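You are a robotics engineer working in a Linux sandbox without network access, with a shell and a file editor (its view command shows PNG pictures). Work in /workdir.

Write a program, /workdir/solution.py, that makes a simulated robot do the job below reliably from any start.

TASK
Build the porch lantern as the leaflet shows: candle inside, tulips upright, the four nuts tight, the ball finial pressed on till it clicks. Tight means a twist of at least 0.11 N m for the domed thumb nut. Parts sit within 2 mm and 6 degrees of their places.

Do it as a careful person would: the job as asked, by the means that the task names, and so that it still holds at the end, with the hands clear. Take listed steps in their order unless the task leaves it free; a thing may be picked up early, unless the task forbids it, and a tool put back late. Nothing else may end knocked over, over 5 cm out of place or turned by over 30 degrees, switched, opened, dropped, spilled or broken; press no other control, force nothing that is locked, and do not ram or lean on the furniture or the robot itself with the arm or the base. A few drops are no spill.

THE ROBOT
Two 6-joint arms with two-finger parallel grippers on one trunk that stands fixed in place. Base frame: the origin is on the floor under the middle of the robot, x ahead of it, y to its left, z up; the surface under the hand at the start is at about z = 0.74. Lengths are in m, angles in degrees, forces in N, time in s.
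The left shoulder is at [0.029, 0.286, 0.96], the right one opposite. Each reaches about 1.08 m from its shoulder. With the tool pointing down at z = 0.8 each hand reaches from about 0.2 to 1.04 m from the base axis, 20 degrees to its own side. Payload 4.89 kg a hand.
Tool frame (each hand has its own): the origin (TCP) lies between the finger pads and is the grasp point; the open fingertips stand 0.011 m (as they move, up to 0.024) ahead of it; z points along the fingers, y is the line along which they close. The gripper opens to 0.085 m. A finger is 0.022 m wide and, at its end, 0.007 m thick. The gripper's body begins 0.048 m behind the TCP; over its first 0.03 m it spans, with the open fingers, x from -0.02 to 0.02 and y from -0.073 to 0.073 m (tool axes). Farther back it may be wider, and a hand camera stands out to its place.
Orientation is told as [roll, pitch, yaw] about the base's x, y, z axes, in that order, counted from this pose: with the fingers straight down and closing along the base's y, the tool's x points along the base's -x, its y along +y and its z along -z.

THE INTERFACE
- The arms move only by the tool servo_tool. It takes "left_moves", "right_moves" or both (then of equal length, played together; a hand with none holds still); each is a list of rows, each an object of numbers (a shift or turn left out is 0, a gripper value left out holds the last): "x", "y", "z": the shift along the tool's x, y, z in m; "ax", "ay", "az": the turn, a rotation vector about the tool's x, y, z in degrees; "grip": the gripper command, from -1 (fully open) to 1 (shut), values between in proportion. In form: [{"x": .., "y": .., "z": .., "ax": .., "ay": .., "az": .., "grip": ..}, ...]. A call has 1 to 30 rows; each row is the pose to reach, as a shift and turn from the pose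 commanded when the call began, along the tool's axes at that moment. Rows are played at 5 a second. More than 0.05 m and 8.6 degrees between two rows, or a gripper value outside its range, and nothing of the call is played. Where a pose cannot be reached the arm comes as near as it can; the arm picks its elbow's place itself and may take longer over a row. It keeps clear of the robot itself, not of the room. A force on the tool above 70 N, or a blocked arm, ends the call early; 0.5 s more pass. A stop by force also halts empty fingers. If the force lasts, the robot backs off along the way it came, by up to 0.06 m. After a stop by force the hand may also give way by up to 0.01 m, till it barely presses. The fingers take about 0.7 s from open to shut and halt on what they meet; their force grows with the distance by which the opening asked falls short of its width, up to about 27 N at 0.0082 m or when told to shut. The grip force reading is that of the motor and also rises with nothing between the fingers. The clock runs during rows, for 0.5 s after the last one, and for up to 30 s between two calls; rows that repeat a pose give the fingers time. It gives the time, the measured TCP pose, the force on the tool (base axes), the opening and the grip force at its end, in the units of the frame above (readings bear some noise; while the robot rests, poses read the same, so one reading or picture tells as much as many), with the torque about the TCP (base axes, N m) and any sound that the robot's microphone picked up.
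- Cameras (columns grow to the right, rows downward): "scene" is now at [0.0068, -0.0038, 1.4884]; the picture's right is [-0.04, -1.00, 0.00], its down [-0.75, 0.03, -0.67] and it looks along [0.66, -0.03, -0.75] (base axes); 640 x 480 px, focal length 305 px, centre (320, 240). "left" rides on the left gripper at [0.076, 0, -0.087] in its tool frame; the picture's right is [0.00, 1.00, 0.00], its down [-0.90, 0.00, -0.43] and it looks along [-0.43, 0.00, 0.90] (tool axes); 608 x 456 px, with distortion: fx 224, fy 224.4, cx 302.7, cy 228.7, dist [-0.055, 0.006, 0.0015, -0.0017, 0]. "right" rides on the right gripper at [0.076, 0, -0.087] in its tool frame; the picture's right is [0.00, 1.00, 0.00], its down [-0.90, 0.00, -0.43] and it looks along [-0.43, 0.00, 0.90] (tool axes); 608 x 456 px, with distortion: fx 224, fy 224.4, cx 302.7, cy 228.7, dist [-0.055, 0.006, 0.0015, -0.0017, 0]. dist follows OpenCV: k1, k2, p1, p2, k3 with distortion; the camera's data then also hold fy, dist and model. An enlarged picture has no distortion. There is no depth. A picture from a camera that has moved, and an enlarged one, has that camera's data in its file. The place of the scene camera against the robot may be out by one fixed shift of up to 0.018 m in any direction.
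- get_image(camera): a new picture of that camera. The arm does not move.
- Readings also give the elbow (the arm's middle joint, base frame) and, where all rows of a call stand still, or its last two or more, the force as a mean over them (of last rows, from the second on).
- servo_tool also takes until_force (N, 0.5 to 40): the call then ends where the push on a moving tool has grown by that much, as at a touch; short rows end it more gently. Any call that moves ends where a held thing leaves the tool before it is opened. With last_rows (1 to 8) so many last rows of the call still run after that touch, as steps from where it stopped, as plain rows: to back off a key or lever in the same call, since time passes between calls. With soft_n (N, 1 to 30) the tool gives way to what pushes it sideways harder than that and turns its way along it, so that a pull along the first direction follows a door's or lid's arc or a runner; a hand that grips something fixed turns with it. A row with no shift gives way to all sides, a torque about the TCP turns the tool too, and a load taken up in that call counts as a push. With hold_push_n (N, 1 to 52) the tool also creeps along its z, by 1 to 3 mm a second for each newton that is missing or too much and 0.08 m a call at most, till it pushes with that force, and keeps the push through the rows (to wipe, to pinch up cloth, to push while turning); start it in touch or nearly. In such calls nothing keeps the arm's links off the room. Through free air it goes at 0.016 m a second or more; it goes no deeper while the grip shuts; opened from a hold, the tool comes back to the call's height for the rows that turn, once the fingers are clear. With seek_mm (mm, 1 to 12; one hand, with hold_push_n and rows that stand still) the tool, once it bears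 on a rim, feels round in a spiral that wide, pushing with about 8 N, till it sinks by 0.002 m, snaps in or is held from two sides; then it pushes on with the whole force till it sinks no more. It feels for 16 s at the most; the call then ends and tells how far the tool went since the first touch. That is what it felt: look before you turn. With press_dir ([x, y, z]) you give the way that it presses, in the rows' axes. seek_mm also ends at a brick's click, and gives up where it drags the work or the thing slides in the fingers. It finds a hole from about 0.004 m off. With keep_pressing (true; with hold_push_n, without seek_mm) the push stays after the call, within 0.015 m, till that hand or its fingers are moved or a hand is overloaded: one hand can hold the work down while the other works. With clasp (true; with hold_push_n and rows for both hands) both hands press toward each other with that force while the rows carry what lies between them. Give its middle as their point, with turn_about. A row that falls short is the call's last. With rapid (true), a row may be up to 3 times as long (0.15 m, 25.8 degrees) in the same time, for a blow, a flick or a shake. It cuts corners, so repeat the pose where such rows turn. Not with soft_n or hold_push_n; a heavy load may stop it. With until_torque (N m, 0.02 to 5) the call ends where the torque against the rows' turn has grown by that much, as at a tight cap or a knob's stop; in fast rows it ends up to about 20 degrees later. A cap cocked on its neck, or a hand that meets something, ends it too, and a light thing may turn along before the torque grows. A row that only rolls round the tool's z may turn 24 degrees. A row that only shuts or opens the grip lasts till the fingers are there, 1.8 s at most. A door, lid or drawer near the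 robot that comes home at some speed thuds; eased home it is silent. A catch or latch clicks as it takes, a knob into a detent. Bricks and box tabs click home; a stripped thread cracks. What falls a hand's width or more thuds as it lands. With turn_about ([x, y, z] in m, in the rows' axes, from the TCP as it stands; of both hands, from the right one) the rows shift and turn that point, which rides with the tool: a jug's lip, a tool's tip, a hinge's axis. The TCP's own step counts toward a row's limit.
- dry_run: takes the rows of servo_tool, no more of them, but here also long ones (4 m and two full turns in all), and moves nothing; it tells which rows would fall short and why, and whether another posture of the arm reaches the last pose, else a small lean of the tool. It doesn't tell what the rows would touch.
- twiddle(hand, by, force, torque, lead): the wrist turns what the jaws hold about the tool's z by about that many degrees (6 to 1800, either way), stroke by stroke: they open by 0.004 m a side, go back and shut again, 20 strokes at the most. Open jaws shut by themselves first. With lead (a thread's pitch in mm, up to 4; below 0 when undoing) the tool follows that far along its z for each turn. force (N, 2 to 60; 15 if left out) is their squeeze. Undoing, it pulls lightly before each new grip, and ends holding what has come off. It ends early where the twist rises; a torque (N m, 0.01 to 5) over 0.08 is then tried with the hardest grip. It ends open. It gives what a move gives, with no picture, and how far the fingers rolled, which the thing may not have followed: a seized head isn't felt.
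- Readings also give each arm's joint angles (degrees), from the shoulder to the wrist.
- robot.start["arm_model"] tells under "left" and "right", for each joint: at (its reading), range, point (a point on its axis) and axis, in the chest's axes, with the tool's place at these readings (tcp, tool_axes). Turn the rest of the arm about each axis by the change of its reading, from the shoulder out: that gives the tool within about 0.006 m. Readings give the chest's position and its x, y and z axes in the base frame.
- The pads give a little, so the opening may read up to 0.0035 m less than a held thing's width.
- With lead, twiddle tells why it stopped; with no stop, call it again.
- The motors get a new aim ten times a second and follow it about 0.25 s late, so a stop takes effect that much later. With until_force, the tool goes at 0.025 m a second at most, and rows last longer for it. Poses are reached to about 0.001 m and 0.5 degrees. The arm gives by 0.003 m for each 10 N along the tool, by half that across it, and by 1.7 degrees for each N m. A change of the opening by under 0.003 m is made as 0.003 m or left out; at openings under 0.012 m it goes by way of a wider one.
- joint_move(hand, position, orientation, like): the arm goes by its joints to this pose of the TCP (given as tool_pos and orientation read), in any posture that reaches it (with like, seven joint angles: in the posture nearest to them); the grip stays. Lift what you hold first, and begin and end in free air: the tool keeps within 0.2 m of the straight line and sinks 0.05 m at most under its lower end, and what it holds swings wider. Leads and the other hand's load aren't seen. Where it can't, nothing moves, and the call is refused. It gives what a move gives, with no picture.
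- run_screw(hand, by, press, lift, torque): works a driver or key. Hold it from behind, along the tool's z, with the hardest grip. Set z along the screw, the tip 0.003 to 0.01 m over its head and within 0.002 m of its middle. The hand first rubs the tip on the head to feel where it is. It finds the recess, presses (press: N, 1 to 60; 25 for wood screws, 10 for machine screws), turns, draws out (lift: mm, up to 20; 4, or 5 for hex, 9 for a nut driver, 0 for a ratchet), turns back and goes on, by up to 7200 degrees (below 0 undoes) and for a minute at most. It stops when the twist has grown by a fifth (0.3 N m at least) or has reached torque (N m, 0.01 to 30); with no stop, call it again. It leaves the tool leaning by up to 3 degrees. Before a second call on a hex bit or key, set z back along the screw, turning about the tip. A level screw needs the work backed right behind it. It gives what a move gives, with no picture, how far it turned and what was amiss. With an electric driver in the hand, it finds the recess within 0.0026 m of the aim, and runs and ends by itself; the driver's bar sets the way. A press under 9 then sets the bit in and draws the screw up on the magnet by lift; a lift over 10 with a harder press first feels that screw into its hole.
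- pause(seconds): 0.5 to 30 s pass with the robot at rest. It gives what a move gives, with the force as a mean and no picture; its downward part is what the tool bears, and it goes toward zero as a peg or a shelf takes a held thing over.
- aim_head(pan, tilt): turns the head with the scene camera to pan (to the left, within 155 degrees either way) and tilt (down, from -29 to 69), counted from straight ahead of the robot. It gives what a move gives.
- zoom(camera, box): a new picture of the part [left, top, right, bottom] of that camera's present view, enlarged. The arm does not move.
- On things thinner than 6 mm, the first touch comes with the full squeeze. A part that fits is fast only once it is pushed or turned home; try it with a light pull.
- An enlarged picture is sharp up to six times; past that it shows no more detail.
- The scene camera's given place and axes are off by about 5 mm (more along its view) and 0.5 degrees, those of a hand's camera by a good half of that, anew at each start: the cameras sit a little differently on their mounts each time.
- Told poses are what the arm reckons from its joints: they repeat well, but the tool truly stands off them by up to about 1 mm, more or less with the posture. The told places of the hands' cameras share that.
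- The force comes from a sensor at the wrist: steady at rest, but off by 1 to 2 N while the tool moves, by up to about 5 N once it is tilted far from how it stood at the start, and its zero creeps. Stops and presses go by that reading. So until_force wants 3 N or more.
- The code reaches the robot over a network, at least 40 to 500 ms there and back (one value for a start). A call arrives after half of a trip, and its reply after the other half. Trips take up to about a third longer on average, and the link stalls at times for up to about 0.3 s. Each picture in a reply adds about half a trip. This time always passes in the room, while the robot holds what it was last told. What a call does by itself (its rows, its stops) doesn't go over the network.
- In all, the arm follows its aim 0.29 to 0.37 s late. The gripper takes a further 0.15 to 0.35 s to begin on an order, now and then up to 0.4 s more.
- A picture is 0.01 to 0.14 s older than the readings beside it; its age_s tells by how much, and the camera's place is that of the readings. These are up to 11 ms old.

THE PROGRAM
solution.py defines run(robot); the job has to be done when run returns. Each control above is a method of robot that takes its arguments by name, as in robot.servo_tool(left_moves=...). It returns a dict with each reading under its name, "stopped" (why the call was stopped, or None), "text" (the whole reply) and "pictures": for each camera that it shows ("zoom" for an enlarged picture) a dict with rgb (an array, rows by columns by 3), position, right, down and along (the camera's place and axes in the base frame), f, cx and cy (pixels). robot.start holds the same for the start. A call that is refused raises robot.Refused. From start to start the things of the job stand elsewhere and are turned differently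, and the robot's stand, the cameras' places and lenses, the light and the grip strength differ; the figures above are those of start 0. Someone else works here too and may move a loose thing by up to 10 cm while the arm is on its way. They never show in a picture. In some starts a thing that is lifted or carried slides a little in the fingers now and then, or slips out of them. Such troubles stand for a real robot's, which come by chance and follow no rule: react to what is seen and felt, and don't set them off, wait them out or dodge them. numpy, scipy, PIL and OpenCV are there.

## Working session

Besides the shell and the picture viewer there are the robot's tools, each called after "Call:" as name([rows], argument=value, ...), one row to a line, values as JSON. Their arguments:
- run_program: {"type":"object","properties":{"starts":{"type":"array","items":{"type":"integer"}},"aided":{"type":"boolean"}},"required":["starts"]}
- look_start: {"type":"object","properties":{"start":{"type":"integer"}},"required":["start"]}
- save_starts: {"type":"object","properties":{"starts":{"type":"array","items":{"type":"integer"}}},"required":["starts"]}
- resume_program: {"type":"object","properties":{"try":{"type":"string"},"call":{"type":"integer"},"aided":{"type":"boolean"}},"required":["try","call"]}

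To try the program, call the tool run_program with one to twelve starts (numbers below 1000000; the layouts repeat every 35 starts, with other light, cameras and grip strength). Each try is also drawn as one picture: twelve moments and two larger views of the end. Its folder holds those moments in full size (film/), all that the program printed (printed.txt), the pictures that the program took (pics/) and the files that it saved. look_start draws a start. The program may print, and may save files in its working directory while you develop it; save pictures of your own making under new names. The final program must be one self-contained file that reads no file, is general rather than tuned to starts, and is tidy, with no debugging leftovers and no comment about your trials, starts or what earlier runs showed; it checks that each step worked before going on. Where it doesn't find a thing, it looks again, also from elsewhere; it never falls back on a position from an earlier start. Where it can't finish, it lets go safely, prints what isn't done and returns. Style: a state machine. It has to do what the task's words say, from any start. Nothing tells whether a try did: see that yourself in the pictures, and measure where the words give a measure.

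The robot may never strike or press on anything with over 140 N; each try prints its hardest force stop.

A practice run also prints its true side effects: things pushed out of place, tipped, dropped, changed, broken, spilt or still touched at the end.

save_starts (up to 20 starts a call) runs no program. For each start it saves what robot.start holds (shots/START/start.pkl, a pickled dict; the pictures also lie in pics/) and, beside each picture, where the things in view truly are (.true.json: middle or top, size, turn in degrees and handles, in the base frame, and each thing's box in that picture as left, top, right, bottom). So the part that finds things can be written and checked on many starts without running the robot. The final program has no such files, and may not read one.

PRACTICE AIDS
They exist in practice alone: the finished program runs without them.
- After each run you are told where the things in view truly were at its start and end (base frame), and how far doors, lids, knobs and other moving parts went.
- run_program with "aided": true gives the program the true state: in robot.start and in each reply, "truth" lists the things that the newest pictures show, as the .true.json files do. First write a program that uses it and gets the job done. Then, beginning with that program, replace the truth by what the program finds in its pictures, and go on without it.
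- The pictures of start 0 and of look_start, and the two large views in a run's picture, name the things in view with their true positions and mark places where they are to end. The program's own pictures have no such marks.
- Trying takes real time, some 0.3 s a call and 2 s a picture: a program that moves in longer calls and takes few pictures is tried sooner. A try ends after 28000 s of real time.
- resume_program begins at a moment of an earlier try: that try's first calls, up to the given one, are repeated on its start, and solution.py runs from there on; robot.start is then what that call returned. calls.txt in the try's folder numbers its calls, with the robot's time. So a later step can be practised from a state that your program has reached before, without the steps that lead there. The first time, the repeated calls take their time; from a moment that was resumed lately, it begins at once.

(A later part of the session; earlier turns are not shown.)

```bash
cd /workdir && cat src/c_vision.py
```

```text
# ---------------------------------------------------------------- pictures and model fitting

# For each colour: the range of red over blue, and of green over both less a share of the former.
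COLOURS = {"blue": ((-0.7, -0.13), (-0.05, 0.19)), "wood": ((0.24, 0.9), (-0.06, 0.085)),
           "walnut": ((0.15, 1.2), (-0.4, -0.045)), "brass": ((0.1, 3.0), (0.09, 0.7)),
           "green": ((-0.6, 0.1), (0.16, 0.7)), "wax": ((-0.03, 0.29), (0.0, 0.15)),
           "paper": ((-0.12, 0.24), (-0.05, 0.12))}


def told_pose(picture):
    axes = np.column_stack([picture[k] for k in ("right", "down", "along")])
    return pose(1000 * np.asarray(picture["position"]), Rotation.from_matrix(axes).as_matrix())


class View:
    """A picture without distortion, with its camera's pose and the bodies that block its sight."""

    def __init__(self, picture, correction=np.eye(4), blockers=()):
        self.told = told_pose(picture)
        self.T = self.told @ correction
        self.f, self.centre = picture["f"], np.array([picture["cx"], picture["cy"]]) - 0.5
        self.rgb = np.ascontiguousarray(picture["rgb"])
        self.size = np.array(self.rgb.shape[1::-1])
        self.blockers = list(blockers)
        self.cache = {}

    @property
    def eye(self):
        return self.T[:3, 3]

    def project(self, points):
        q = (np.asarray(points) - self.eye) @ self.T[:3, :3]
        depth = np.maximum(q[..., 2], 1.0)
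        return self.f * q[..., :2] / depth[..., None] + self.centre, depth

    def rays(self, pixels):
        xy = (np.asarray(pixels, float) - self.centre) / self.f
        return unit(np.concatenate([xy, np.ones_like(xy[..., :1])], axis=-1) @ self.T[:3, :3].T)

    def on_plane(self, pixels, z):
        rays = self.rays(pixels)
        return self.eye + rays * ((z - self.eye[2]) / rays[..., 2:])

    def inside(self, pixels, margin=3):
        return ((pixels >= margin) & (pixels < self.size - 1 - margin)).all(axis=-1)

    def tones(self, blur):
        """Log brightness and two log colour ratios, smoothed."""
        if blur not in self.cache:
            logs = np.log(cv2.GaussianBlur(self.rgb.astype(np.float32), (0, 0), blur) + 14)
            mix = np.array([[1 / 3, 1 / 3, 1 / 3], [1, 0, -1], [-0.7, 1.4, -0.7]], np.float32)
            self.cache[blur] = logs @ mix.T
        return self.cache[blur]

    def coloured(self, colour):
        """How much each pixel looks like the colour, from 0 to 1."""
        if colour not in self.cache:
            _, warm, green = cv2.split(self.tones(1.0))
            out = np.ones_like(warm)
            for value, (low, high), soft in zip((warm, green - 0.15 * warm), COLOURS[colour], (0.1, 0.04)):
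                out *= np.clip(0.5 + np.minimum(value - low, high - value) / soft, 0, 1)
            self.cache[colour] = out
        return self.cache[colour]

    def edginess(self, shade, spread):
        """For eight edge directions: how strong an edge lies within `spread` pixels."""
        key = (shade, spread)
        if key not in self.cache:
            tones = self.tones(1.0 if spread < 8 else 2.0) * np.float32([shade, 1, 1])
            gx, gy = (cv2.Sobel(tones, -1, *order) / 4 for order in ((1, 0), (0, 1)))
            whole = np.sum(gx * gx + gy * gy, axis=2) + 1e-9
            strength, layers = whole / (whole + (0.08 if spread < 8 else 0.05) ** 2), []
            disc = cv2.getStructuringElement(cv2.MORPH_ELLIPSE, (2 * spread - 1,) * 2)
            for a in np.arange(8) * np.pi / 8:
                share = np.sum((gx * np.float32(np.cos(a)) + gy * np.float32(np.sin(a))) ** 2, axis=2) / whole
                layers.append(cv2.blur(cv2.dilate(strength * share ** 4, disc), (spread | 1,) * 2))
            self.cache[key] = np.array(layers)
        return self.cache[key]

    def hidden(self, points, things):
        """Which points lie behind the given (solids, pose, margin) or the view's own blockers."""
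        out = np.zeros(len(points), bool)
        middle = points.mean(axis=0)
        spread = np.linalg.norm(points - middle, axis=1).max()
        for solids, T, grow in list(things) + self.blockers:
            back = inverse(T)
            local, eye, centre = apply(back, points), apply(back, self.eye), apply(back, middle)
            for solid in solids:
                if solid.hides(centre[None], eye, spread + grow + 1)[0]:
                    out |= solid.hides(local, eye, grow)
        return out


def sample(image, pixels):
    flat = pixels.reshape(len(pixels), -1, 2).astype(np.float32)
    out = cv2.remap(image, flat, None, cv2.INTER_LINEAR, borderMode=cv2.BORDER_REPLICATE)
    return out.reshape(pixels.shape[:-1] + image.shape[2:])


def outline(view, shape, T, others=()):
    """The visible edge samples of a part: points in its frame, pixels and edge normals."""
    local, tangents = shape.samples(apply(inverse(T), view.eye))
    points = apply(T, local)
    pixels, depth = view.project(points)
    along = view.project(points + 0.5 * tangents @ T[:3, :3].T)[0] - pixels
    keep = view.inside(pixels) & (depth > 20) & (np.linalg.norm(along, axis=1) * depth / view.f > 0.12)
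    if keep.any():
        keep[keep] = ~view.hidden(points[keep], [(shape.solids, T, -0.15), *others])
    along = unit(along[keep])
    return local[keep], pixels[keep], np.c_[-along[:, 1], along[:, 0]]


@dataclass
class Edges:
    """For each sample of a model: the nearest steps in the picture across its edge."""
    view: View
    local: np.ndarray
    normals: np.ndarray
    places: np.ndarray
    strengths: np.ndarray
    scale: float

    def misses(self, T):
        return self.places - np.sum(self.view.project(apply(T, self.local))[0] * self.normals, axis=1)[:, None]

    def pull(self, T, width):
        """Miss (px) and weight of each sample, its candidate steps weighed by their nearness."""
        misses = self.misses(T)
        likely = self.strengths * np.exp(-0.5 * (misses / width) ** 2)
        total = likely.sum(axis=1)
        return (likely * misses).sum(axis=1) / (total + 1e-9), total / (total + 0.15)

    def slopes(self, T, pivot):
        """How each miss changes as the part shifts (mm) and turns (degrees) about the pivot."""
        points = apply(T, self.local)
        pixels, depth = self.view.project(points)
        lean = np.sum((pixels - self.view.centre) * self.normals, axis=1)
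        push = (np.c_[self.view.f * self.normals, -lean] / depth[:, None]) @ self.view.T[:3, :3].T
        return np.c_[push, np.radians(np.cross(points - pivot, push))]

    def support(self, T):
        width = max(1.3, 0.35 * self.scale)
        return (self.strengths * np.exp(-0.5 * (self.misses(T) / width) ** 2)).max(axis=1)


def find_edges(view, shape, T, reach, others=()):
    local, pixels, normals = outline(view, shape, T, others)
    if len(local) < 6:
        return None
    scale = view.f / float(np.median(view.project(apply(T, local))[1]))
    span = max(5.0, reach * scale)
    stride = max(1.0, span / 24)
    steps = np.arange(-np.ceil(span / stride) - 1, np.ceil(span / stride) + 2) * stride
    along = np.c_[normals[:, 1], -normals[:, 0]]
    tones = view.tones(1.0 if stride < 1.6 else 2.0)
    lanes = [pixels[:, None] + steps[None, :, None] * normals[:, None] + side * along[:, None]
             for side in (-2.0, 0.0, 2.0)]
    profile = np.mean([sample(tones, lane) for lane in lanes], axis=0) * [shape.shade, 1, 1]
    slope = np.linalg.norm(profile[:, 2:] - profile[:, :-2], axis=2)
    before, peak, after = slope[:, :-2], slope[:, 1:-1], slope[:, 2:]
    offset = 0.5 * (before - after) / np.minimum(before - 2 * peak + after, -1e-6)
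    strength = np.where((peak > before) & (peak >= after), peak ** 2 / (peak ** 2 + 0.06 ** 2), 0)
    strength *= np.sqrt(peak / (peak.max(axis=1, keepdims=True) + 1e-6))
    best = np.argsort(-strength, axis=1)[:, :5]
    places = np.take_along_axis(steps[2:-2] + stride * np.clip(offset, -1, 1), best, axis=1)
    places += np.sum(pixels * normals, axis=1)[:, None]
    return Edges(view, local, normals, places, np.take_along_axis(strength, best, axis=1), scale)


def nudged(T, step, pivot):
    R = turn(step[3:])
    return pose(pivot + R @ (T[:3, 3] - pivot) + step[:3], R @ T[:3, :3])


@dataclass
class Fit:
    T: np.ndarray
    score: float = 0.0
    count: int = 0
    colour: float = 0.0

    @property
    def merit(self):
        return self.score * min(1.0, self.colour / 0.6) * min(1.0, self.count / 25)


def colour_share(views, shape, T, others=()):
    """How much of what can be seen of the part has its colour."""
    points, shares = apply(T, shape.filling), []
    for view in views:
        pixels = view.project(points)[0]
        seen = view.inside(pixels) & ~view.hidden(points, others)
        if seen.any():
            shares.append(sample(view.coloured(shape.colour), pixels[seen][:, None])[:, 0])
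    return float(np.concatenate(shares).mean()) if shares else 0.0


def fit(views, shape, guess, slack, reach, others=(), pivot=None, axes=np.eye(3)):
    """Moves a part's model from a guessed pose onto the edges in the pictures.

    slack: how far the guess may be off along (mm) and about (degrees) the given axes.
    reach: how far (mm) to look for edges at first. pivot: the point of the part that slack is about.
    """
    T, edges = guess.copy(), []
    pivot = shape.middle if pivot is None else pivot
    frame = np.kron(np.eye(2), axes)
    stiffness = frame @ np.diag(1 / np.asarray(slack, float) ** 2) @ frame.T
    reaches = [reach]
    while reaches[-1] > 1.0:
        reaches.append(reaches[-1] * 0.5)
    for reach in reaches:
        edges = [e for e in (find_edges(v, shape, T, reach * 1.5, others) for v in views) if e]
        if not edges:
            return Fit(guess)
        for share in (0.7, 0.6, 0.5, 0.4, 0.35):
            centre = apply(T, pivot)
            off = np.r_[centre - apply(guess, pivot), rotvec(T[:3, :3] @ guess[:3, :3].T)]
            A, b = stiffness.copy(), -stiffness @ off
            for e in edges:
                width = max(1.0, share * reach * e.scale)
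                miss, weight = e.pull(T, width)
                J = e.slopes(T, centre)
                weight = weight / max(1.5, 0.5 * e.scale, width) ** 2
                A += J.T @ (J * weight[:, None])
                b += J.T @ (weight * miss)
            T = nudged(T, np.linalg.solve(A, b), centre)
    support = np.concatenate([e.support(T) for e in edges])
    return Fit(T, float(support.mean()), len(support), colour_share(views, shape, T, others))


def look_up(view, image, places, points, layers=None):
    """Sum of an image's values at the points put at each place, and how many fell in the picture."""
    axes = view.T[:3, :3].astype(np.float32)
    q = ((places - view.eye).astype(np.float32) @ axes)[:, None] + points.astype(np.float32) @ axes
    zoom = view.f / np.maximum(q[..., 2], 1)
    u, v = ((q[..., k] * zoom + np.float32(view.centre[k] + 0.5)).astype(np.int32) for k in (0, 1))
    seen = (u >= 0) & (u < view.size[0]) & (v >= 0) & (v < view.size[1])
    u, v = u * seen, v * seen
    return ((image[v, u] if layers is None else image[layers, v, u]) * seen).sum(axis=1), seen.sum(axis=1)


def scan(views, shape, stances, places, step, keep):
    """Tries a part in each stance at each place, and returns the likeliest poses, well apart."""
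    found = []
    for stance in stances:
        filling = apply(stance, shape.filling[:12])
        total, count = np.sum([look_up(v, v.coloured(shape.colour), places, filling) for v in views], axis=0)
        colour = total / np.maximum(count, 8)
        spots, colour = places[colour > 0.4], colour[colour > 0.4]
        if not len(spots):
            continue
        eye = apply(inverse(stance), (1, 1, 5000))
        points, tangents = shape.samples(eye)
        tangents = tangents @ stance[:3, :3].T
        seen = ~np.any([solid.hides(points, eye, -0.15) for solid in shape.solids], axis=0)
        seen &= np.abs(tangents[:, 2]) < 0.95
        pick = np.flatnonzero(seen)[np.linspace(0, seen.sum() - 1, min(seen.sum(), 48)).astype(int)]
        points, tangents = apply(stance, points[pick]), tangents[pick]
        total, count = np.zeros(len(spots)), np.zeros(len(spots))
        for view in views:
            middle = view.on_plane(view.size / 2, spots[0, 2])
            pixels, depth = view.project(points + middle)
            along = view.project(points + middle + tangents)[0] - pixels
            layers = np.round(np.arctan2(along[:, 0], -along[:, 1]) * 8 / np.pi).astype(int) % 8
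            spread = int(np.clip(round(0.7 * step * view.f / np.median(depth)), 2, 14))
            part, number = look_up(view, view.edginess(shape.shade, spread), spots, points, layers)
            total, count = total + part, count + number
        score = total / np.maximum(count, 0.8 * len(points)) * np.minimum(1, colour / 0.7)
        for _ in range(keep):
            best = int(np.argmax(score))
            if score[best] > 0.2:
                found.append((score[best], shifted(stance, spots[best])))
            score[np.linalg.norm(spots - spots[best], axis=1) < 3 * step] = 0
    poses = []
    for _, T in sorted(found, key=lambda item: -item[0]):
        near = [P for P in poses if norm(apply(P, shape.middle) - apply(T, shape.middle)) < 3 * step]
        if len(near) < 3 and all(gap(P, T)[1] > 35 for P in near):
            poses.append(T)
            if len(poses) == keep:
                break
    return poses


def calibrate(views, shape, guess, correction):
    """Finds a camera's mounting error together with a level part's pose from several views of it."""
    T = guess.copy()
    stiffness = np.diag(1 / np.array([30, 30, 30, 0.1, 0.1, 30, 3, 3, 3, 0.4, 0.4, 0.4]) ** 2)
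    sightings = []
    for view in views:
        view.T = view.told @ correction
        first = fit([view], shape, guess, (6, 6, 4, 0.5, 0.5, 3), 8)
        if first.score > 0.35:
            sightings.append((find_edges(view, shape, first.T, 1.5), first.T))
    if len(sightings) < max(2, len(views) - 2):
        return None, None
    marks = [(e, e.pull(own, max(1.0, 0.4 * e.scale)), own) for e, own in sightings]
    goals = [np.sum(e.view.project(apply(own, e.local))[0] * e.normals, axis=1) + miss
             for e, (miss, _), own in marks]
    for _ in range(5):
        off = np.r_[np.zeros(3), rotvec(swing(Z, T[:3, 2])), correction[:3, 3], rotvec(correction[:3, :3])]
        A, b = stiffness.copy(), -stiffness @ off
        for (e, (_, weight), _), goal in zip(marks, goals):
            e.view.T = e.view.told @ correction
            miss = goal - np.sum(e.view.project(apply(T, e.local))[0] * e.normals, axis=1)
            own = -e.slopes(T, e.view.eye)
            J = np.c_[e.slopes(T, T[:3, 3]), own[:, :3] @ e.view.T[:3, :3], own[:, 3:] @ e.view.T[:3, :3]]
            A += J.T @ (J * weight[:, None]) / 4
            b += J.T @ (weight * miss) / 4
        step = np.linalg.solve(A, b)
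        T = nudged(T, step[:6], T[:3, 3])
        correction = correction @ pose(step[6:9], turn(step[9:]))
    for view in views:
        view.T = view.told @ correction
    return correction, T
```

```bash
cd /workdir && cat src/d_arm.py src/e_bench.py
```

```text
# ---------------------------------------------------------------- the arms

class Trouble(Exception):
    """A step did not work out; the state machine recovers and tries again."""


DOWN = np.diag([-1.0, 1.0, -1.0])
WIDE = 85.0


def upright(yaw):
    """Tool axes with the fingers straight down."""
    return turn(Z, yaw) @ DOWN


def fingertip(opening):
    """How far the fingertips stand ahead of the TCP."""
    return float(np.sqrt(57.5 ** 2 - (opening / 2 - 5.5) ** 2)) - 33.0


def prism(half_width, outline):
    return Solid([(x, y, z) for x in (-half_width, half_width) for y, z in outline])


HAND = [Solid(np.r_[rectangle(20, 18, -48), rectangle(21, 38, -70), circle(42, -88, count=8), circle(41, -160, count=8)]),
        box((-56, -30), (-17, 17), (-124, -83)), box((30, 75), (-6, 6), (-127, -102)),
        box((62, 100), (-14, 14), (-122, -81))]
WRIST = [Solid(np.r_[circle(42, -160, count=8), circle(42, -300, count=8)])]


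@lru_cache(maxsize=None)
def fingers(opening):
    """The bodies of both fingers in the tool's frame, at an opening in whole mm."""
    y, tip = opening / 2, fingertip(opening)
    ky, kz = np.interp(opening, (0, 45, 85), (57, 63, 63)), np.interp(opening, (0, 45, 85), (-67, -79, -90))
    pieces = [(11, [(y, tip), (y + 7.5, tip), (y + 7.5, tip - 38), (y, tip - 38)]),
              (8, [(y + 7, tip - 5), (y + 14.5, tip - 8), (y + 14.5, tip - 38), (y + 7, tip - 38)]),
              (14, [(y + 1, tip - 40), (y + 14, tip - 37), (y + 32, tip - 45), (y + 33, tip - 56), (y + 1, tip - 50)]),
              (20, [(y + 1, tip - 44), (y + 14, tip - 42), (20, -85), (6, -80)]),
              (14, [(y + 19, tip - 51), (y + 33, tip - 49), (ky + 7, kz + 3), (ky, kz - 8), (ky - 8, kz - 3)])]
    return [prism(half, [(side * a, b) for a, b in points]) for half, points in pieces for side in (-1, 1)]


@lru_cache(maxsize=None)
def tube(radius, start, end):
    return [Solid(np.r_[circle(radius, start, count=8), circle(radius, end, count=8)])]


class Chain:
    """An arm's joints, and the way to reach a pose in the posture that it starts in."""

    def __init__(self, start, side):
        model, used = start["arm_model"][side], [0, 1, 3, 4, 5, 6]
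        chest = pose(1000 * np.array(start["chest position"]), np.array(start["chest axes"]).T)
        self.at, self.ranges = np.array(model["at"])[used], np.array(model["range"])[used]
        self.points = apply(chest, 1000 * np.array(model["point"])[used])
        self.axes = unit(np.array(model["axis"])[used] @ chest[:3, :3].T)
        self.tool = chest @ pose(1000 * np.array(model["tcp"]), np.array(model["tool_axes"]).T)
        self.length = (self.tool[:3, 3] - self.points[4]) @ self.tool[:3, 2]
        self.roll_sense = np.sign(self.axes[5] @ self.tool[:3, 2])

    def solve(self, T):
        """Joint angles and the forearm's and wrist's bodies for a tool pose; None out of reach."""
        (foot, shoulder, elbow, wrist, _, _), (up, n, _, _, bend, _) = self.points, self.axes
        home = self.tool[:3, 3] - self.length * self.tool[:3, 2]
        goal = T[:3, 3] - self.length * T[:3, 2]
        aside, radius = (home - foot) @ n, norm(np.cross(goal - foot, up))
        if radius < abs(aside) + 50:
            return None
        slant = np.degrees(np.arccos(aside / radius)) * np.sign(signed_angle(n, home - foot, up))
        pan = wrap(signed_angle(n, goal - foot, up) - slant)
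        panned = turn(up, pan)
        goal, R = foot + panned.T @ (goal - foot), panned.T @ T[:3, :3]
        new_bend = unit(np.cross(n, R[:, 2])) * np.sign(np.cross(n, self.tool[:3, 2]) @ bend)
        knuckle = goal - ((home - wrist) @ bend) * new_bend
        upper, fore, span = (v - (v @ n) * n for v in (elbow - shoulder, wrist - elbow, knuckle - shoulder))
        cosine = (span @ span - upper @ upper - fore @ fore) / (2 * norm(upper) * norm(fore))
        if abs(cosine) > 0.97:
            return None
        was = signed_angle(upper, fore, n)
        flex = np.degrees(np.arccos(cosine)) * np.sign(was) - was
        lift = signed_angle(upper + turn(n, flex) @ fore, span, n)
        pitch = signed_angle(bend, new_bend, n)
        carried = turn(n, pitch) @ self.tool[:3, :3]
        sway = signed_angle(carried[:, 2], R[:, 2], new_bend)
        roll = signed_angle(turn(new_bend, sway) @ carried[:, 0], R[:, 0], R[:, 2]) * self.roll_sense
        senses = [1, 1, np.sign(self.axes[2] @ n), np.sign(self.axes[3] @ n), 1, 1]
        angles = self.at + np.array([pan, lift, flex, pitch - lift - flex, sway, roll]) * senses
        angles[5] = wrap(angles[5])
        elbow = shoulder + turn(n, lift) @ upper + ((wrist - shoulder) @ n) * n
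        wrist = knuckle + ((wrist - knuckle) @ n) * n
        links = []
        for a, b, radius, beyond in ((wrist, elbow, 48, 45), (knuckle, goal, 44, 62), (wrist, knuckle, 44, 62)):
            place = pose(foot + panned @ (a - foot), panned @ swing(Z, b - a))
            links.append((tube(radius, -beyond, round(norm(b - a))), place))
        return angles, links

    def allows(self, angles, margin=8.0):
        return bool(np.all((angles > self.ranges[:, 0] + margin) & (angles < self.ranges[:, 1] - margin))
                    and 22 < angles[4] < 158)


class Arm:
    def __init__(self, robot, readings, side):
        self.robot, self.readings, self.side = robot, readings, side
        self.sign = 1 if side == "left" else -1
        self.chain = Chain(robot.start, side)
        self.lens = {k: v for k, v in robot.start["pictures"][side].items() if k != "rgb"}
        self.lens["size"] = robot.start["pictures"][side]["rgb"].shape[1::-1]
        self.mount = inverse(self.T) @ told_pose(self.lens)
        self.correction = np.eye(4)
        self.held = None        # a Thing, with its pose in the tool's frame

    def read(self, name):
        return np.asarray(self.readings[f"{self.side}_{name}"], float)

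    @property
    def T(self):
        axes = Rotation.from_euler("xyz", self.read("orientation"), degrees=True).as_matrix() @ DOWN
        return pose(1000 * self.read("tool_pos"), axes)

    @property
    def opening(self):
        return 1000 * float(self.read("opening"))

    @property
    def force(self):
        return self.read("ft_force")

    @property
    def roll(self):
        return float(self.read("joint angles")[-1])

    def call(self, name, **arguments):
        try:
            reply = getattr(self.robot, name)(**arguments)
        except self.robot.Refused as refusal:
            raise Trouble(f"{name} was refused: {refusal}")
        self.readings.update(reply)
        return reply

    def play(self, poses, opening=None, **options):
        """Runs through tool poses, one per row. Returns why it stopped early, or None."""
        poses = list(poses)
        while poses:
            back, rows = inverse(self.T), []
            while poses and len(rows) < 30:
                step = back @ poses[0]
                twist = rotvec(step[:3, :3])
                if rows and norm(twist) > 150:
                    break
                poses.pop(0)
                rows.append(dict(zip(("x", "y", "z", "ax", "ay", "az"), map(float, np.r_[step[:3, 3] / 1000, twist]))))
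                if opening is not None:
                    rows[-1]["grip"] = float(np.clip(1 - 2 * opening / WIDE, -1, 1))
            reply = self.call("servo_tool", **{f"{self.side}_moves": rows}, **options)
            if reply["stopped"]:
                return reply["stopped"]
        return None

    def line(self, goal, step=30.0, start=None):
        start = self.T if start is None else start
        distance, angle = gap(start, goal)
        count = max(1, int(np.ceil(max(distance / step, angle / 7.0))))
        return [blend(start, goal, (k + 1) / count) for k in range(count)]

    def go(self, goal, step=30.0, **options):
        """A straight move."""
        return self.play(self.line(goal, step) + [goal], **options)

    def settle(self, goal):
        """A straight move that is repeated until the readings agree with the goal."""
        for _ in range(3):
            distance, angle = gap(self.T, goal)
            if distance < 0.2 and angle < 0.12:
                return
            if self.go(goal, 15.0):
                raise Trouble("the hand met something")

    def set_opening(self, opening):
        self.play([self.T] * 2, opening)

    def bodies(self, T, opening, load=None):
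        """The gripper, the wrist, the forearm and a load, at a tool pose; None if it can't be reached."""
        solved = self.chain.solve(T)
        if solved is None or not self.chain.allows(solved[0]):
            return None
        placed = [(fingers(round(opening)) + HAND + WRIST, T)] + solved[1]
        return Bodies(placed + ([(load.shape.solids, T @ load.T)] if load else []))

    def crossing(self, start, goal):
        """Poses along a straight line, with the last joint turning the way that its range allows."""
        ends = [self.chain.solve(T) for T in (start, goal)]
        if any(end is None for end in ends):
            return None
        first, last = (end[0][5] for end in ends)
        lean, spin = angle_between(start[:3, 2], goal[:3, 2]), abs(last - first) + abs(ends[1][0][0] - ends[0][0][0])
        count = int(np.ceil(max(gap(start, goal)[0] / 42, np.hypot(lean, spin) / 7.2, 1)))
        tip, poses = rotvec(swing(start[:3, 2], goal[:3, 2])), []
        for share in np.arange(1, count + 1) / count:
            T = pose(start[:3, 3] + share * (goal[:3, 3] - start[:3, 3]), turn(tip, share) @ start[:3, :3])
            solved = self.chain.solve(T)
            if solved is None:
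                return None
            lack = (first + share * (last - first) - solved[0][5]) * self.chain.roll_sense
            poses.append(T @ pose(axes=turn(Z, lack)))
        return poses[:-1] + [goal]

    def route(self, goal, obstacles):
        """The lowest way up, across and down to a pose that keeps clear of the obstacles."""
        start = self.T
        for height in max(start[2, 3], goal[2, 3]) + np.array([0, 25, 50, 80, 110, 150, 200, 260]):
            up, over = shifted(start, (height - start[2, 3]) * Z), shifted(goal, (height - goal[2, 3]) * Z)
            across = self.crossing(up, over)
            if across is None:
                continue
            checks = [blend(a, b, s) for a, b in zip([up] + across, across) for s in (0.5, 1.0)]
            ends = [self.bodies(T, self.opening, self.held) for T in (up, over)]
            if any(end is None for end in ends):
                continue
            need = min(16.0, *(end.clearance(obstacles, 16.0) - 1 for end in ends))
            if need < (12.0 if len(across) > 1 else 1.0):
                continue
            placed = (self.bodies(T, self.opening, self.held) for T in checks)
            if all(b is not None and b.clearance(obstacles, need, need) >= need for b in placed):
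                rise = self.line(up, 35, start) + [up] if height > start[2, 3] + 1 else []
                fall = [over] + self.line(goal, 30, over) if height > goal[2, 3] + 1 else []
                return rise + across + fall + [goal]
        raise Trouble("no clear way for the arm")

    def travel(self, goal, obstacles):
        stop = self.play(self.route(goal, obstacles))
        if stop:
            raise Trouble(f"the arm stopped on its way: {stop}")
        distance, angle = gap(self.T, goal)
        if distance > 60 or angle > 25:
            raise Trouble("the arm fell short")
        if distance > 2 or angle > 1.5:
            self.go(goal)
            if gap(self.T, goal)[0] > 4:
                raise Trouble("the arm fell short")

    def vantage(self, point, distance, axes):
        """The tool pose with the given axes that has a point in the middle of the picture."""
        return pose(point - axes @ apply(self.mount, distance * Z), axes)

    def look(self, points):
        """An enlarged picture that takes in the given points."""
        picture = zoom_on(self, self.side, self.lens, self.T @ self.mount, points)
        blockers = [(fingers(round(self.opening)) + HAND[:1], self.T, 1.5)]
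        return View(picture, self.correction, blockers)


def zoom_on(arm, camera, lens, T, points):
    q = apply(inverse(T), np.reshape(points, (-1, 3)))
    xy = np.clip(q[:, :2] / np.maximum(q[:, 2:], 10), -1.6, 1.6)
    k1, k2 = lens.get("dist", (0, 0))[:2]
    r2 = np.sum(xy ** 2, axis=1, keepdims=True)
    pixels = lens["f"] * xy * (1 + k1 * r2 + k2 * r2 ** 2) + (lens["cx"], lens["cy"])
    size = np.array(lens["size"], float)
    low, high = np.clip(pixels.min(axis=0), 0, size), np.clip(pixels.max(axis=0), 0, size)
    half = size * np.clip(np.max((high - low) / size), 1 / 6, 1) / 2
    middle = np.clip((low + high) / 2, half, size - half)
    edges = [int(round(v)) for v in (*(middle - half), *(middle + half))]
    return arm.call("zoom", camera=camera, box=edges)["pictures"]["zoom"]

# ---------------------------------------------------------------- what stands where

TABLE_GUESS = 741.0
KIT = {FRAME: 1, PANEL: 4, POST: 4, ROOF: 1, CANDLE: 1, HOLDER: 1, FINIAL: 1, NUT: 4}
SMALL = (NUT, FINIAL)
SURE, PLAUSIBLE = 0.55, 0.42     # merits of a fit


@dataclass(eq=False)
class Thing:
    shape: Shape
    T: np.ndarray

    @property
    def middle(self):
        return apply(self.T, self.shape.middle)

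    @property
    def tilt(self):
        return angle_between(self.T[:3, 2], Z)

    @property
    def bottom(self):
        return float(apply(self.T, self.shape.corners)[:, 2].min())

    @property
    def top(self):
        return float(apply(self.T, self.shape.corners)[:, 2].max())


def resting(shape, tilt, heading, spin=0.0, lift=0.0):
    """The part tipped by `tilt` toward `heading`, with its middle over the origin and its bottom at `lift`."""
    axes = turn(Z, heading) @ turn(Y, tilt) @ turn(Z, spin)
    T = pose(-axes @ shape.middle, axes)
    return shifted(T, (lift - Thing(shape, T).bottom) * Z)


LYING = {FINIAL: 83.5, ROOF: 131.0}


def stances(shape, fallen):
    """The ways in which a part may rest: as laid out, or after a fall."""
    lying = LYING.get(shape, 90.0)
    if shape in SMALL:
        return [resting(shape, lying, h) for h in range(0, 360, 20)] + [resting(shape, 0, 0)]
    if not fallen or shape.name == "base":
        period, step = min(shape.spin, 180 if shape is PANEL else 90), 15 if shape is POST else 5
        lifts = (0, 12) if shape is FRAME else (0,)
        return [resting(shape, 0, h, lift=lift) for h in range(0, max(period, 1), step) for lift in lifts]
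    if shape is FRAME:
        return [resting(shape, 10, h, spin) for h in range(0, 360, 45) for spin in range(0, 90, 6)]
    step, spin = (15, 0) if shape in (HOLDER, CANDLE, ROOF) else (5, 90 if shape is PANEL else 0)
    out = [resting(shape, lying, h, spin) for h in range(0, 180 if shape in (POST, PANEL) else 360, step)]
    return out + ([resting(shape, 180, 0)] if shape is HOLDER else [])


def grid(xs, ys, step):
    return np.mgrid[xs[0]:xs[1] + 1:step, ys[0]:ys[1] + 1:step, 0:1].reshape(3, -1).T.astype(float)


def look_alikes(shape, T):
    """Other poses that a rough search can't tell from this one."""
    about = lambda R, centre: pose(centre - R @ centre, R)
    thing = Thing(shape, T)
    if shape is POST:
        turns = [T @ level(0, 0, 0, a) for a in (90, 180, 270)]
        flips = [P @ about(turn(X, 180), shape.middle) for P in [T] + turns] if thing.tilt > 45 else []
        return turns + flips
    if shape in (HOLDER, CANDLE, ROOF) and thing.tilt < 40:
        return [about(turn(Z, h) @ turn(Y, 17) @ turn(Z, -h) @ swing(T[:3, 2], Z), thing.middle) @ T
                for h in range(0, 360, 90)]
    if shape is NUT or (shape is HOLDER and thing.tilt > 40):
        return [T @ about(turn(X, 180), shape.middle)]
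    return []


def refine(views, shape, T, others, reach=4.0):
    """The best fit near a rough pose."""
    if shape.name == "base" or (shape in (POST, FRAME) and Thing(shape, T).tilt < 3):
        slack = (6, 6, 3, 0.15, 0.15, 6)
    else:
        slack = (6, 6, 4, 3, 3, 6) if shape is PANEL else (6, 6, 5, 9, 9, 12)
    best = fit(views, shape, T, slack, reach, others)
    if best.merit > 0.25:
        rivals = [fit(views, shape, P, slack, 1.0 if shape is POST else 3.0, others) for P in look_alikes(shape, best.T)]
        best = max([best] + rivals, key=lambda f: f.merit)
    return best


class Bench:
    def __init__(self):
        self.mat = None
        self.leaflet = None
        self.fixtures = []
        self.base = None
        self.fitted = []        # Things with their poses in the base's frame
        self.loose = []

    def on_mat(self, points, margin=0.0):
        return (np.abs(apply(inverse(self.mat), points)[..., :2]) < np.array(MAT_HALF) - margin).all(axis=-1)

    def floor(self, points):
        return self.mat[2, 3] - MAT_THICKNESS * ~self.on_mat(points)

    def on_floor(self, points):
        return np.c_[points[:, :2], self.floor(points)]

    def everywhere(self, step, beyond=60):
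        x, y = np.array(MAT_HALF) + beyond
        return self.on_floor(apply(self.mat, grid((-x, x), (-y, y), step)))

    def around(self, point, radius, step):
        return self.on_floor(point + grid((-radius, radius), (-radius, radius), step))

    def lantern(self):
        """The base with all that is on it, as one shape."""
        shape = Shape("base", "wood", 90)
        shape.add(BASE, np.eye(4))
        shape.filling = BASE.filling
        for thing in self.fitted:
            shape.add(thing.shape, thing.T)
        return shape

    def lantern_parts(self):
        if self.base is None:
            return []
        return [(BASE.solids, self.base)] + [(t.shape.solids, self.base @ t.T) for t in self.fitted]

    def surroundings(self, without=None):
        """Everything off the lantern, but for the bench's top."""
        leaflet = [] if self.leaflet is None else [(LEAFLET.solids, self.leaflet)]
        return self.fixtures + leaflet + [(t.shape.solids, t.T) for t in self.loose if t is not without]

    def things(self, without=None):
        return self.surroundings(without) + self.lantern_parts()

    def ground(self):
        return [(MAT.solids + [box((-400, 600), (-900, 900), (-60, -MAT_THICKNESS))], self.mat)]

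    def obstacles(self, without=None):
        return Bodies(self.things(without) + self.ground())

    def screens(self, without=None):
        return [(solids, T, 0.5) for solids, T in self.things(without)]

    def count(self, shape):
        return sum(t.shape is shape for t in self.loose + self.fitted)

    def is_free(self, thing):
        return Bodies([(thing.shape.solids, thing.T)]).clearance(Bodies(self.things(thing)), 0) > -3.5

    def is_resting(self, thing):
        return -6 < thing.bottom - self.floor(thing.middle) < 18 or thing.tilt > 5 and thing.bottom > self.mat[2, 3] - 14

    def search(self, views, shape, places, step, wanted=1, fallen=False):
        """Adds up to `wanted` parts of a shape that the views show and that aren't known yet."""
        rough = scan(views, shape, stances(shape, fallen), places, step, 3 * wanted + 5)
        fits, found = [fit(views, shape, T, (6, 6, 3, 1, 1, 8), step + 1.0, self.screens()) for T in rough], []
        for first in sorted(fits, key=lambda f: -f.merit):
            if len(found) == wanted or first.merit < 0.2:
                break
            if not self.is_free(Thing(shape, first.T)):
                continue
            best = refine(views, shape, first.T, self.screens(), 3.0)
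            thing = Thing(shape, best.T)
            if best.merit > PLAUSIBLE and self.is_free(thing) and self.is_resting(thing) \
                    and not self.is_other_kind(views, thing, best.merit):
                self.loose.append(thing)
                found.append(thing)
                log(f"found a {shape.name} at {thing.middle.round(1)}, tilt {thing.tilt:.0f}, merit {best.merit:.2f}")
        return found

    def is_other_kind(self, views, thing, merit):
        """Nuts and the finial are alike from afar."""
        if thing.shape not in SMALL:
            return False
        other = NUT if thing.shape is FINIAL else FINIAL
        if self.count(other) == KIT[other]:
            return False
        rough = scan(views, other, stances(other, False), self.around(thing.middle, 10, 2), 2, 3)
        return any(fit(views, other, T, (6, 6, 4, 6, 6, 12), 3.0, self.screens(thing)).merit > merit + 0.08 for T in rough)

    def search_base(self, views, places, step):
        shape = self.lantern()
        rough = scan(views, shape, stances(shape, False), places, step, 6)
        best = max((fit(views, shape, T, (8, 8, 6, 0.1, 0.1, 5), step + 2.0) for T in rough),
                   key=lambda f: f.merit, default=Fit(None))
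        return best.T if best.merit > PLAUSIBLE else None
```

```bash
cd /workdir && cat dev/off.py dev/e4.py dev/t1.py dev/cal1.py mont.py tr2.py; ls runs runs/007_start22 runs/007_start2; cat runs/007_start22/printed.txt
```

```text
import sys,glob,pickle,os
sys.path.insert(0,'/workdir')
from mont import mont
for _f in sorted(glob.glob('/workdir/src/*.py')): exec(compile(open(_f).read(),_f,'exec'))
np.set_printoptions(precision=2,suppress=True,linewidth=200)
def draw(view,items,scale=1,others=()):
    im=cv2.resize(view.rgb[:,:,::-1],None,fx=scale,fy=scale,interpolation=cv2.INTER_CUBIC).copy()
    for sh,T in items:
        l,px,n=outline(view,sh,T,others)
        for p in px:
            q=(p+.5)*scale-.5; cv2.circle(im,(int(round(q[0]*16)),int(round(q[1]*16))),14,(255,0,255),-1,cv2.LINE_AA,4)
    return im
def desc(T): return np.r_[T[:3,3],Rotation.from_matrix(T[:3,:3]).as_euler('xyz',degrees=True)]
import pickle
def run(robot):
    rd=dict(robot.start); arms={s:Arm(robot,rd,s) for s in('left','right')}; none=Bodies([([box((0,1),(0,1),(0,1))],np.eye(4))])
    for a in arms.values(): a.travel(pose((380,a.sign*520,1090),upright(0)),none)
    sc=robot.start['pictures']['scene']; lens=dict(sc,size=(640,480))
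    pic=zoom_on(a,'scene',lens,told_pose(sc),[(x,y,749) for x in(230,1000) for y in(-450,450)]); v=View(pic)
    c=scan([v],MAT,[level(0,0,0,y) for y in range(-15,16,3)],grid((250,900),(-300,300),12)+749*Z,12,3)
    mat=max((fit([v],MAT,T,(30,30,.1,.01,.01,5),20) for T in c),key=lambda f:f.merit).T
    out=dict(scene=pic,mat=mat,views=[])
    for a in arms.values():
        for y in(280,95):
            a.travel(mat@pose((45,a.sign*y,290),upright(0)),none)
            p=zoom_on(a,a.side,a.lens,a.T@a.mount,apply(mat,[(x,a.sign*y+dy,0) for x in(-200,210) for dy in(-150,150)]))
            out['views'].append((a.side,p,a.T))
        a.travel(pose((380,a.sign*520,1090),upright(0)),none)
    pickle.dump(out,open('survey.pkl','wb'))
from off import *
import json,time
st=pickle.load(open('/workdir/shots/0/start.pkl','rb'))
class R: start=st
for side in('left','right'):
    a=Arm(R,dict(st),side)
    print(a.chain.solve(a.T)[0], st[side+'_joint angles'], desc(a.mount))
a=Arm(R,dict(st),'left')
print(a.chain.solve(pose((666.2,160,980.3),upright(0)))[0],'[11.5, 24.2, 0.0, 84.4, 108.6, 90.1, 11.4]')
print(a.chain.solve(pose((666.2,160,980.3),upright(60)@turn(Y,40)))[0])
t=time.time(); 
for i in range(100): b=a.bodies(a.T,40)
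print((time.time()-t)/100)
def grid(xs,ys,z,step): 
    g=np.mgrid[xs[0]:xs[1]:step,ys[0]:ys[1]:step].reshape(2,-1).T; return np.c_[g,np.full(len(g),z)]
ims=[]
for s in range(25):
    st=pickle.load(open(f'/workdir/shots/{s}/start.pkl','rb'))
    T=json.load(open(f'/workdir/shots/{s}/pics/000_scene.true.json'))['things']
    fr=[t for t in T if 'frame' in t['name']][0]; F=level(*(np.array(fr['centre'])*1000*[1,1,0]),fr['yaw']+90)
    v=View(st['pictures']['scene']); t=time.time()
    c=scan([v],MAT,[level(0,0,0,y) for y in range(-15,16,3)],grid((250,900),(-300,300),749,12),12,3)
    f=max((fit([v],MAT,T,(30,30,.1,.01,.01,5),20) for T in c),key=lambda f:f.merit)
    c=scan([v],LEAFLET,[level(70,0,0,yaw_of(f.T)+y) for y in range(-24,25,4)],apply(f.T,grid((80,320),(-250,250),-8,12)),12,3)
    g=max((fit([v],LEAFLET,T,(30,30,8,.5,.5,8),20) for T in c),key=lambda f:f.merit,default=Fit(np.eye(4)))
    print(s,desc(inverse(F)@f.T)[[0,1,5]],round(f.merit,2),desc(inverse(f.T)@g.T),round(g.score,2),round(g.colour,2),round(time.time()-t,1))
    ims.append(draw(v,[(MAT,f.T),(LEAFLET,g.T)])[60:370,130:520])
mont(ims[:12],'/workdir/tmp/a.png',4)
from off import *
import time
for run,b in (('005_start0',(615,-6,87)),('005_start2',(388,-53,-19)),('005_start5',(775,46,-76))):
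    S=pickle.load(open(f'/workdir/runs/{run}/shots.pkl','rb'))
    for h in('left','right'):
        ss=[s for s in S if s['cam']==h and s['tag'] in('yaw','tilt')]
        V=[View(s['pic']) for s in ss]; g=level(b[0],b[1],749,b[2])
        for name,idx in (('all',range(12)),('yaw',range(8)),('few',[0,2,6,8,9]),('few2',[1,5,8,10]),('few3',[3,7,9,11])):
            t=time.time(); C,T=calibrate([V[i] for i in idx],BASE,g,np.eye(4))
            print(run,h,name,desc(C),desc(T),round(time.time()-t,1))
        C,T=calibrate(V,BASE,g,np.eye(4))
        F=[fit([v],BASE,T,(5,5,5,.02,.02,2),2) for v in V]
        print(np.array([np.r_[(desc(f.T)-desc(T))[[0,1,2,5]],f.score] for f in F]).T)
        if run.endswith('0'): pickle.dump(C,open(f'/workdir/tmp/C0{h}.pkl','wb')); mont([draw(V[i],[(BASE,F[i].T)],1.3) for i in(0,9)],'/workdir/tmp/a.png',2)
import sys, cv2, numpy as np
def mont(files,out,cols=2,scale=1.0,crop=None):
    ims=[cv2.imread(f) if isinstance(f,str) else f for f in files]
    if crop: ims=[i[crop[1]:crop[3],crop[0]:crop[2]] for i in ims]
    if scale!=1: ims=[cv2.resize(i,None,fx=scale,fy=scale,interpolation=cv2.INTER_AREA if scale<1 else cv2.INTER_CUBIC) for i in ims]
    h=max(i.shape[0] for i in ims); w=max(i.shape[1] for i in ims)
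    rows=(len(ims)+cols-1)//cols
    o=np.zeros((rows*h,cols*w,3),np.uint8)
    for k,i in enumerate(ims):
        r,c=divmod(k,cols); o[r*h:r*h+i.shape[0],c*w:c*w+i.shape[1]]=i
        if isinstance(files[k],str):
            p=files[k].split('/'); t=p[-1][:-4] if len(p)<3 else p[-3][-10:]+'/'+p[-1][:-4]
            cv2.putText(o,t,(c*w+3,r*h+12),0,0.4,(0,255,255),1)
    cv2.imwrite(out,o)
if __name__=='__main__':
    mont(sys.argv[4:],sys.argv[1],int(sys.argv[2]),float(sys.argv[3]))
import json,sys,pickle,numpy as np
for s in sys.argv[1:]:
    seen={}
    for c in ('scene','left','right'):
        for t in json.load(open(f'shots/{s}/pics/000_{c}.true.json'))['things']:
            seen[(t['name'],tuple(t['centre']))]=t
    T=list(seen.values())
    fr=[t for t in T if 'frame' in t['name']][0]
    o=np.array(fr['centre'][:2]); a=np.radians(fr['yaw']+90)
    R=np.array([[np.cos(a),np.sin(a)],[-np.sin(a),np.cos(a)]])
    out=[]
    for t in sorted(T,key=lambda t:t['name']):
        n=t['name'].split()[-1]
        if n in('frame',): continue
        if n in ('post','panel') and s!='0': continue
        p=R@(np.array(t['centre'][:2])-o)*1000
        out.append(f"{n} {p[0]:.0f},{p[1]:.0f}"+(f" z{t['centre'][2]}" if t['centre'][2] not in(.78,.758,.756,.828) else '')+(f" y{t['yaw']:.0f}" if n in('base','nut','finial') else '')+(f" t{t['tilt']}" if t['tilt'] not in(0,90) else ''))
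    print(s,'frame',fr['centre'],fr['yaw'],len([t for t in T if 'post' in t['name'] or 'panel' in t['name']]),'|','; '.join(out))
runs:
001_start0
004_start0
005_start0
005_start2
005_start5
006_start0
007_start13
007_start15
007_start19
007_start2
007_start22
007_start4

runs/007_start2:
calls.txt
film
film.png
pics
printed.txt
solution.py
survey.pkl

runs/007_start22:
calls.txt
film
film.png
pics
printed.txt
solution.py
Traceback (most recent call last):
  File "solution.py", line 1168, in run
    for a in arms.values(): a.travel(pose((380,a.sign*520,1090),upright(0)),none)
                            ~~~~~~~~^^^^^^^^^^^^^^^^^^^^^^^^^^^^^^^^^^^^^^^^^^^^^
  File "solution.py", line 941, in travel
    raise Trouble(f"the arm stopped on its way: {stop}")
<run_path>.Trouble: the arm stopped on its way: stopped in row 16 (left hand): the arm was blocked (forearm on something outside); the commanded pose is now the measured one
```

View /workdir/start0/pics/000_scene.png

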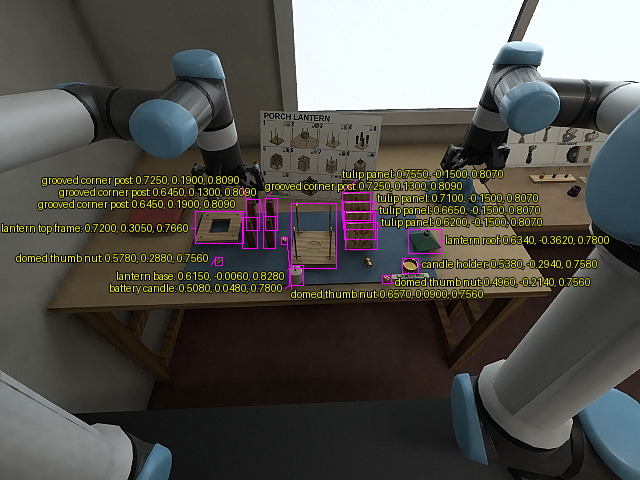

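View /workdir/runs/007_start22/film.png

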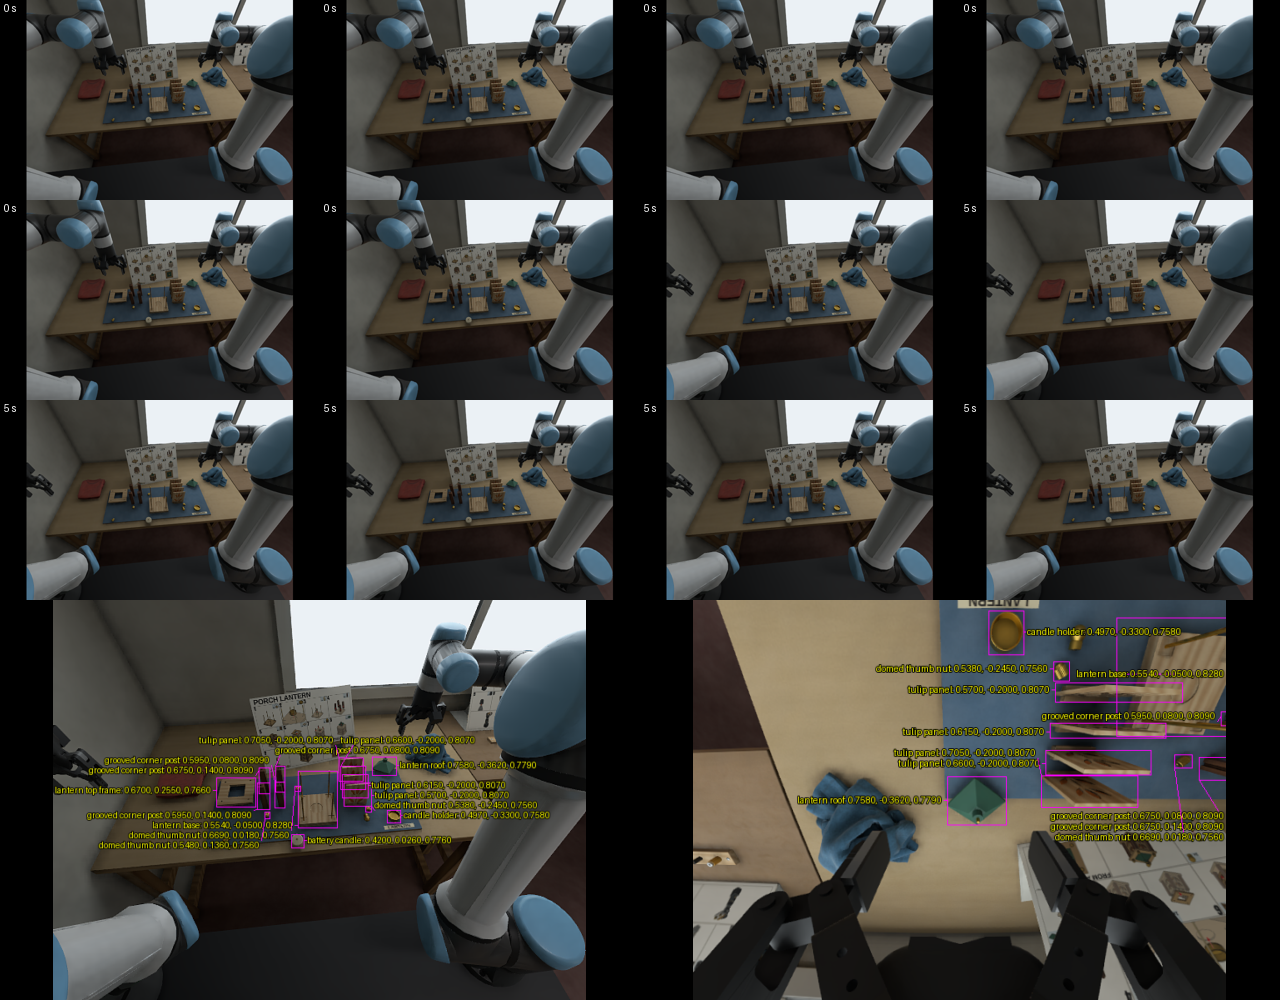

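```bash
cd /workdir && cat runs/007_start22/calls.txt; python3 tr2.py 0 2 4 13 22 | cut -c1-400; python3 - <<'P'
import pickle,json
st=pickle.load(open('shots/22/start.pkl','rb'))
for k,v in st.items():
    if k not in('pictures',): print(k,str(v)[:1500])
P
```

```text
1 4.5 s servo_tool
0 frame [0.72, 0.305, 0.766] -90.0 8 | candle -212,-257; holder -182,-599; nut -224,-519 y-44; nut -63,-215 y-88; nut -142,-17 y61; post -75,-175 z0.809; post 5,-175 z0.809; post -75,-115 z0.809; post 5,-115 z0.809; base -105,-311 y87; roof -86,-667; panel -100,-455 z0.807; panel -55,-455 z0.807; panel -10,-455 z0.807; panel 35,-455 z0.807
2 frame [0.52, 0.252, 0.766] -90.0 8 | candle -231,-494; holder -121,-629; nut -224,20 y41; nut -131,-181 y-14; nut 93,-38 z0.748 y153; base -132,-305 y-19; roof 61,-613
4 frame [0.563, 0.271, 0.766] -90.0 8 | candle -181,-554; holder 95,-653 z0.755 t17; nut -175,17 y-82; nut -180,-224 y-127; nut 51,-209 y90; base -11,-314 y80; roof 3,-618
13 frame [0.473, 0.244, 0.766] -91.0 8 | candle -186,-514; holder -59,-679 z0.757 t25; nut -187,-209 y73; nut -226,-45 y24; nut -128,-61 y60; base -47,-296 y-114; roof 72,-666
22 frame [0.67, 0.255, 0.766] -90.0 8 | candle -250,-229 z0.776 t18; holder -173,-585; nut -132,-500 y-53; nut -1,-237 y45; nut -122,-119 y80; base -116,-305 y180; roof 88,-617 z0.779 t12
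stopped None
text time: 0.0
left_tool_pos: [0.5313, 0.1786, 1.0922]
left_orientation: [0.0, 0.0, 0.0]
left_ft_force: [0.0, 0.0, 0.0]
left_torque: [0.0, 0.0, 0.0]
left_opening: 0.0851
left_grip_force: 0.1
left_joint angles: [12.5, 3.2, 0.0, 94.2, 97.4, 90.0, 12.4]
left_elbow: [0.0809, 0.408, 1.3841]
right_tool_pos: [0.6665, -0.3947, 1.0028]
right_orientation: [0.0, 0.0, 0.0]
right_ft_force: [0.0, 0.0, 0.0]
right_torque: [0.0, 0.0, 0.0]
right_opening: 0.0851
right_grip_force: 0.0
right_joint angles: [-10.4, 16.4, 0.0, 91.9, 108.3, 90.0, -10.3]
right_elbow: [0.179, -0.4349, 1.3679]
chest position: [-0.0, 0.0, 0.96]
chest axes: [[1.0, 0.0, 0.0], [0.0, 1.0, 0.0], [0.0, 0.0, 1.0]]
head pan, tilt: [-6.2, 50.3]
time 0.0
left_tool_pos [0.5313, 0.1786, 1.0922]
left_orientation [0.0, 0.0, 0.0]
left_ft_force [0.0, 0.0, 0.0]
left_torque [0.0, 0.0, 0.0]
left_opening 0.0851
left_grip_force 0.1
left_joint angles [12.5, 3.2, 0.0, 94.2, 97.4, 90.0, 12.4]
left_elbow [0.0809, 0.408, 1.3841]
right_tool_pos [0.6665, -0.3947, 1.0028]
right_orientation [0.0, 0.0, 0.0]
right_ft_force [0.0, 0.0, 0.0]
right_torque [0.0, 0.0, 0.0]
right_opening 0.0851
right_grip_force 0.0
right_joint angles [-10.4, 16.4, 0.0, 91.9, 108.3, 90.0, -10.3]
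right_elbow [0.179, -0.4349, 1.3679]
chest position [-0.0, 0.0, 0.96]
chest axes [[1.0, 0.0, 0.0], [0.0, 1.0, 0.0], [0.0, 0.0, 1.0]]
head pan, tilt [-6.2, 50.3]
arm_model {'left': {'at': [12.46, 3.16, 0.0, 94.17, 97.35, 89.99, 12.45], 'range': [[-170.0, 170.0], [-95.0, 112.0], [0.0, 0.0], [2.0, 164.0], [-66.0, 273.0], [-170.0, 170.0], [-175.0, 175.0]], 'point': [[0.06, 0.42, 0.0], [0.0302, 0.2853, 0.0], [0.0302, 0.2853, 0.0], [0.0814, 0.4081, 0.4244], [0.461, 0.3242, 0.3743], [0.4336, 0.2002, 0.3743], [0.5313, 0.1786, 0.2744]], 'axis': [[0.0, 0.0, -1.0], [0.2158, 0.9764, 0.0], [0.0, 0.0, 0.0], [0.2158, 0.9764, 0.0], [-0.2158, -0.9764, 0.0], [0.9764, -0.2158, 0.0003], [-0.0003, 0.0002, 1.0]], 'slides': [False, False, False, False, False, False, False], 'tcp': [0.5313, 0.1785, 0.1323], 'tool_axes': [[-1.0, 0.0003, -0.0003], [0.0003, 1.0, -0.0002], [0.0003, -0.0002, -1.0]]}, 'right': {'at': [-10.36, 16.37, 0.0, 91.92, 108.29, 89.99, -10.34], 'range': [[-170.0, 170.0], [-95.0, 112.0], [0.0, 0.0], [2.0, 164.0], [-66.0, 273.0], [-170.0, 170.0], [-175.0, 175.0]], 'point': [[0.06, -0.42, 0.0], [0.0848, -0.2843, 0.0], [0.0848, -0.2843, 0.0], [0.1791, -0.4347, 0.4078], [0.5452, -0.5016, 0.2847], [0.5681, -0.3766, 0.2847], [0.6664, -0.3946, 0.1847]], 'axis': [[0.0, 0.0, 1.0], [0.1798, 0.9837, 0.0], [0.0, 0.0, 0.0], [0.1798, 0.9837, 0.0], [-0.1798, -0.9837, 0.0], [-0.9837, 0.1798, 0.0], [0.0, 0.0002, -1.0]], 'slides': [False, False, False, False, False, False, False], 'tcp': [0.6664, -0.3946, 0.0427], 'tool_axes': [[-1.0, 0.0004, 0.0], [0.0004, 1.0, 0.0002], [0.0, 0.0002, -1.0]]}}
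```

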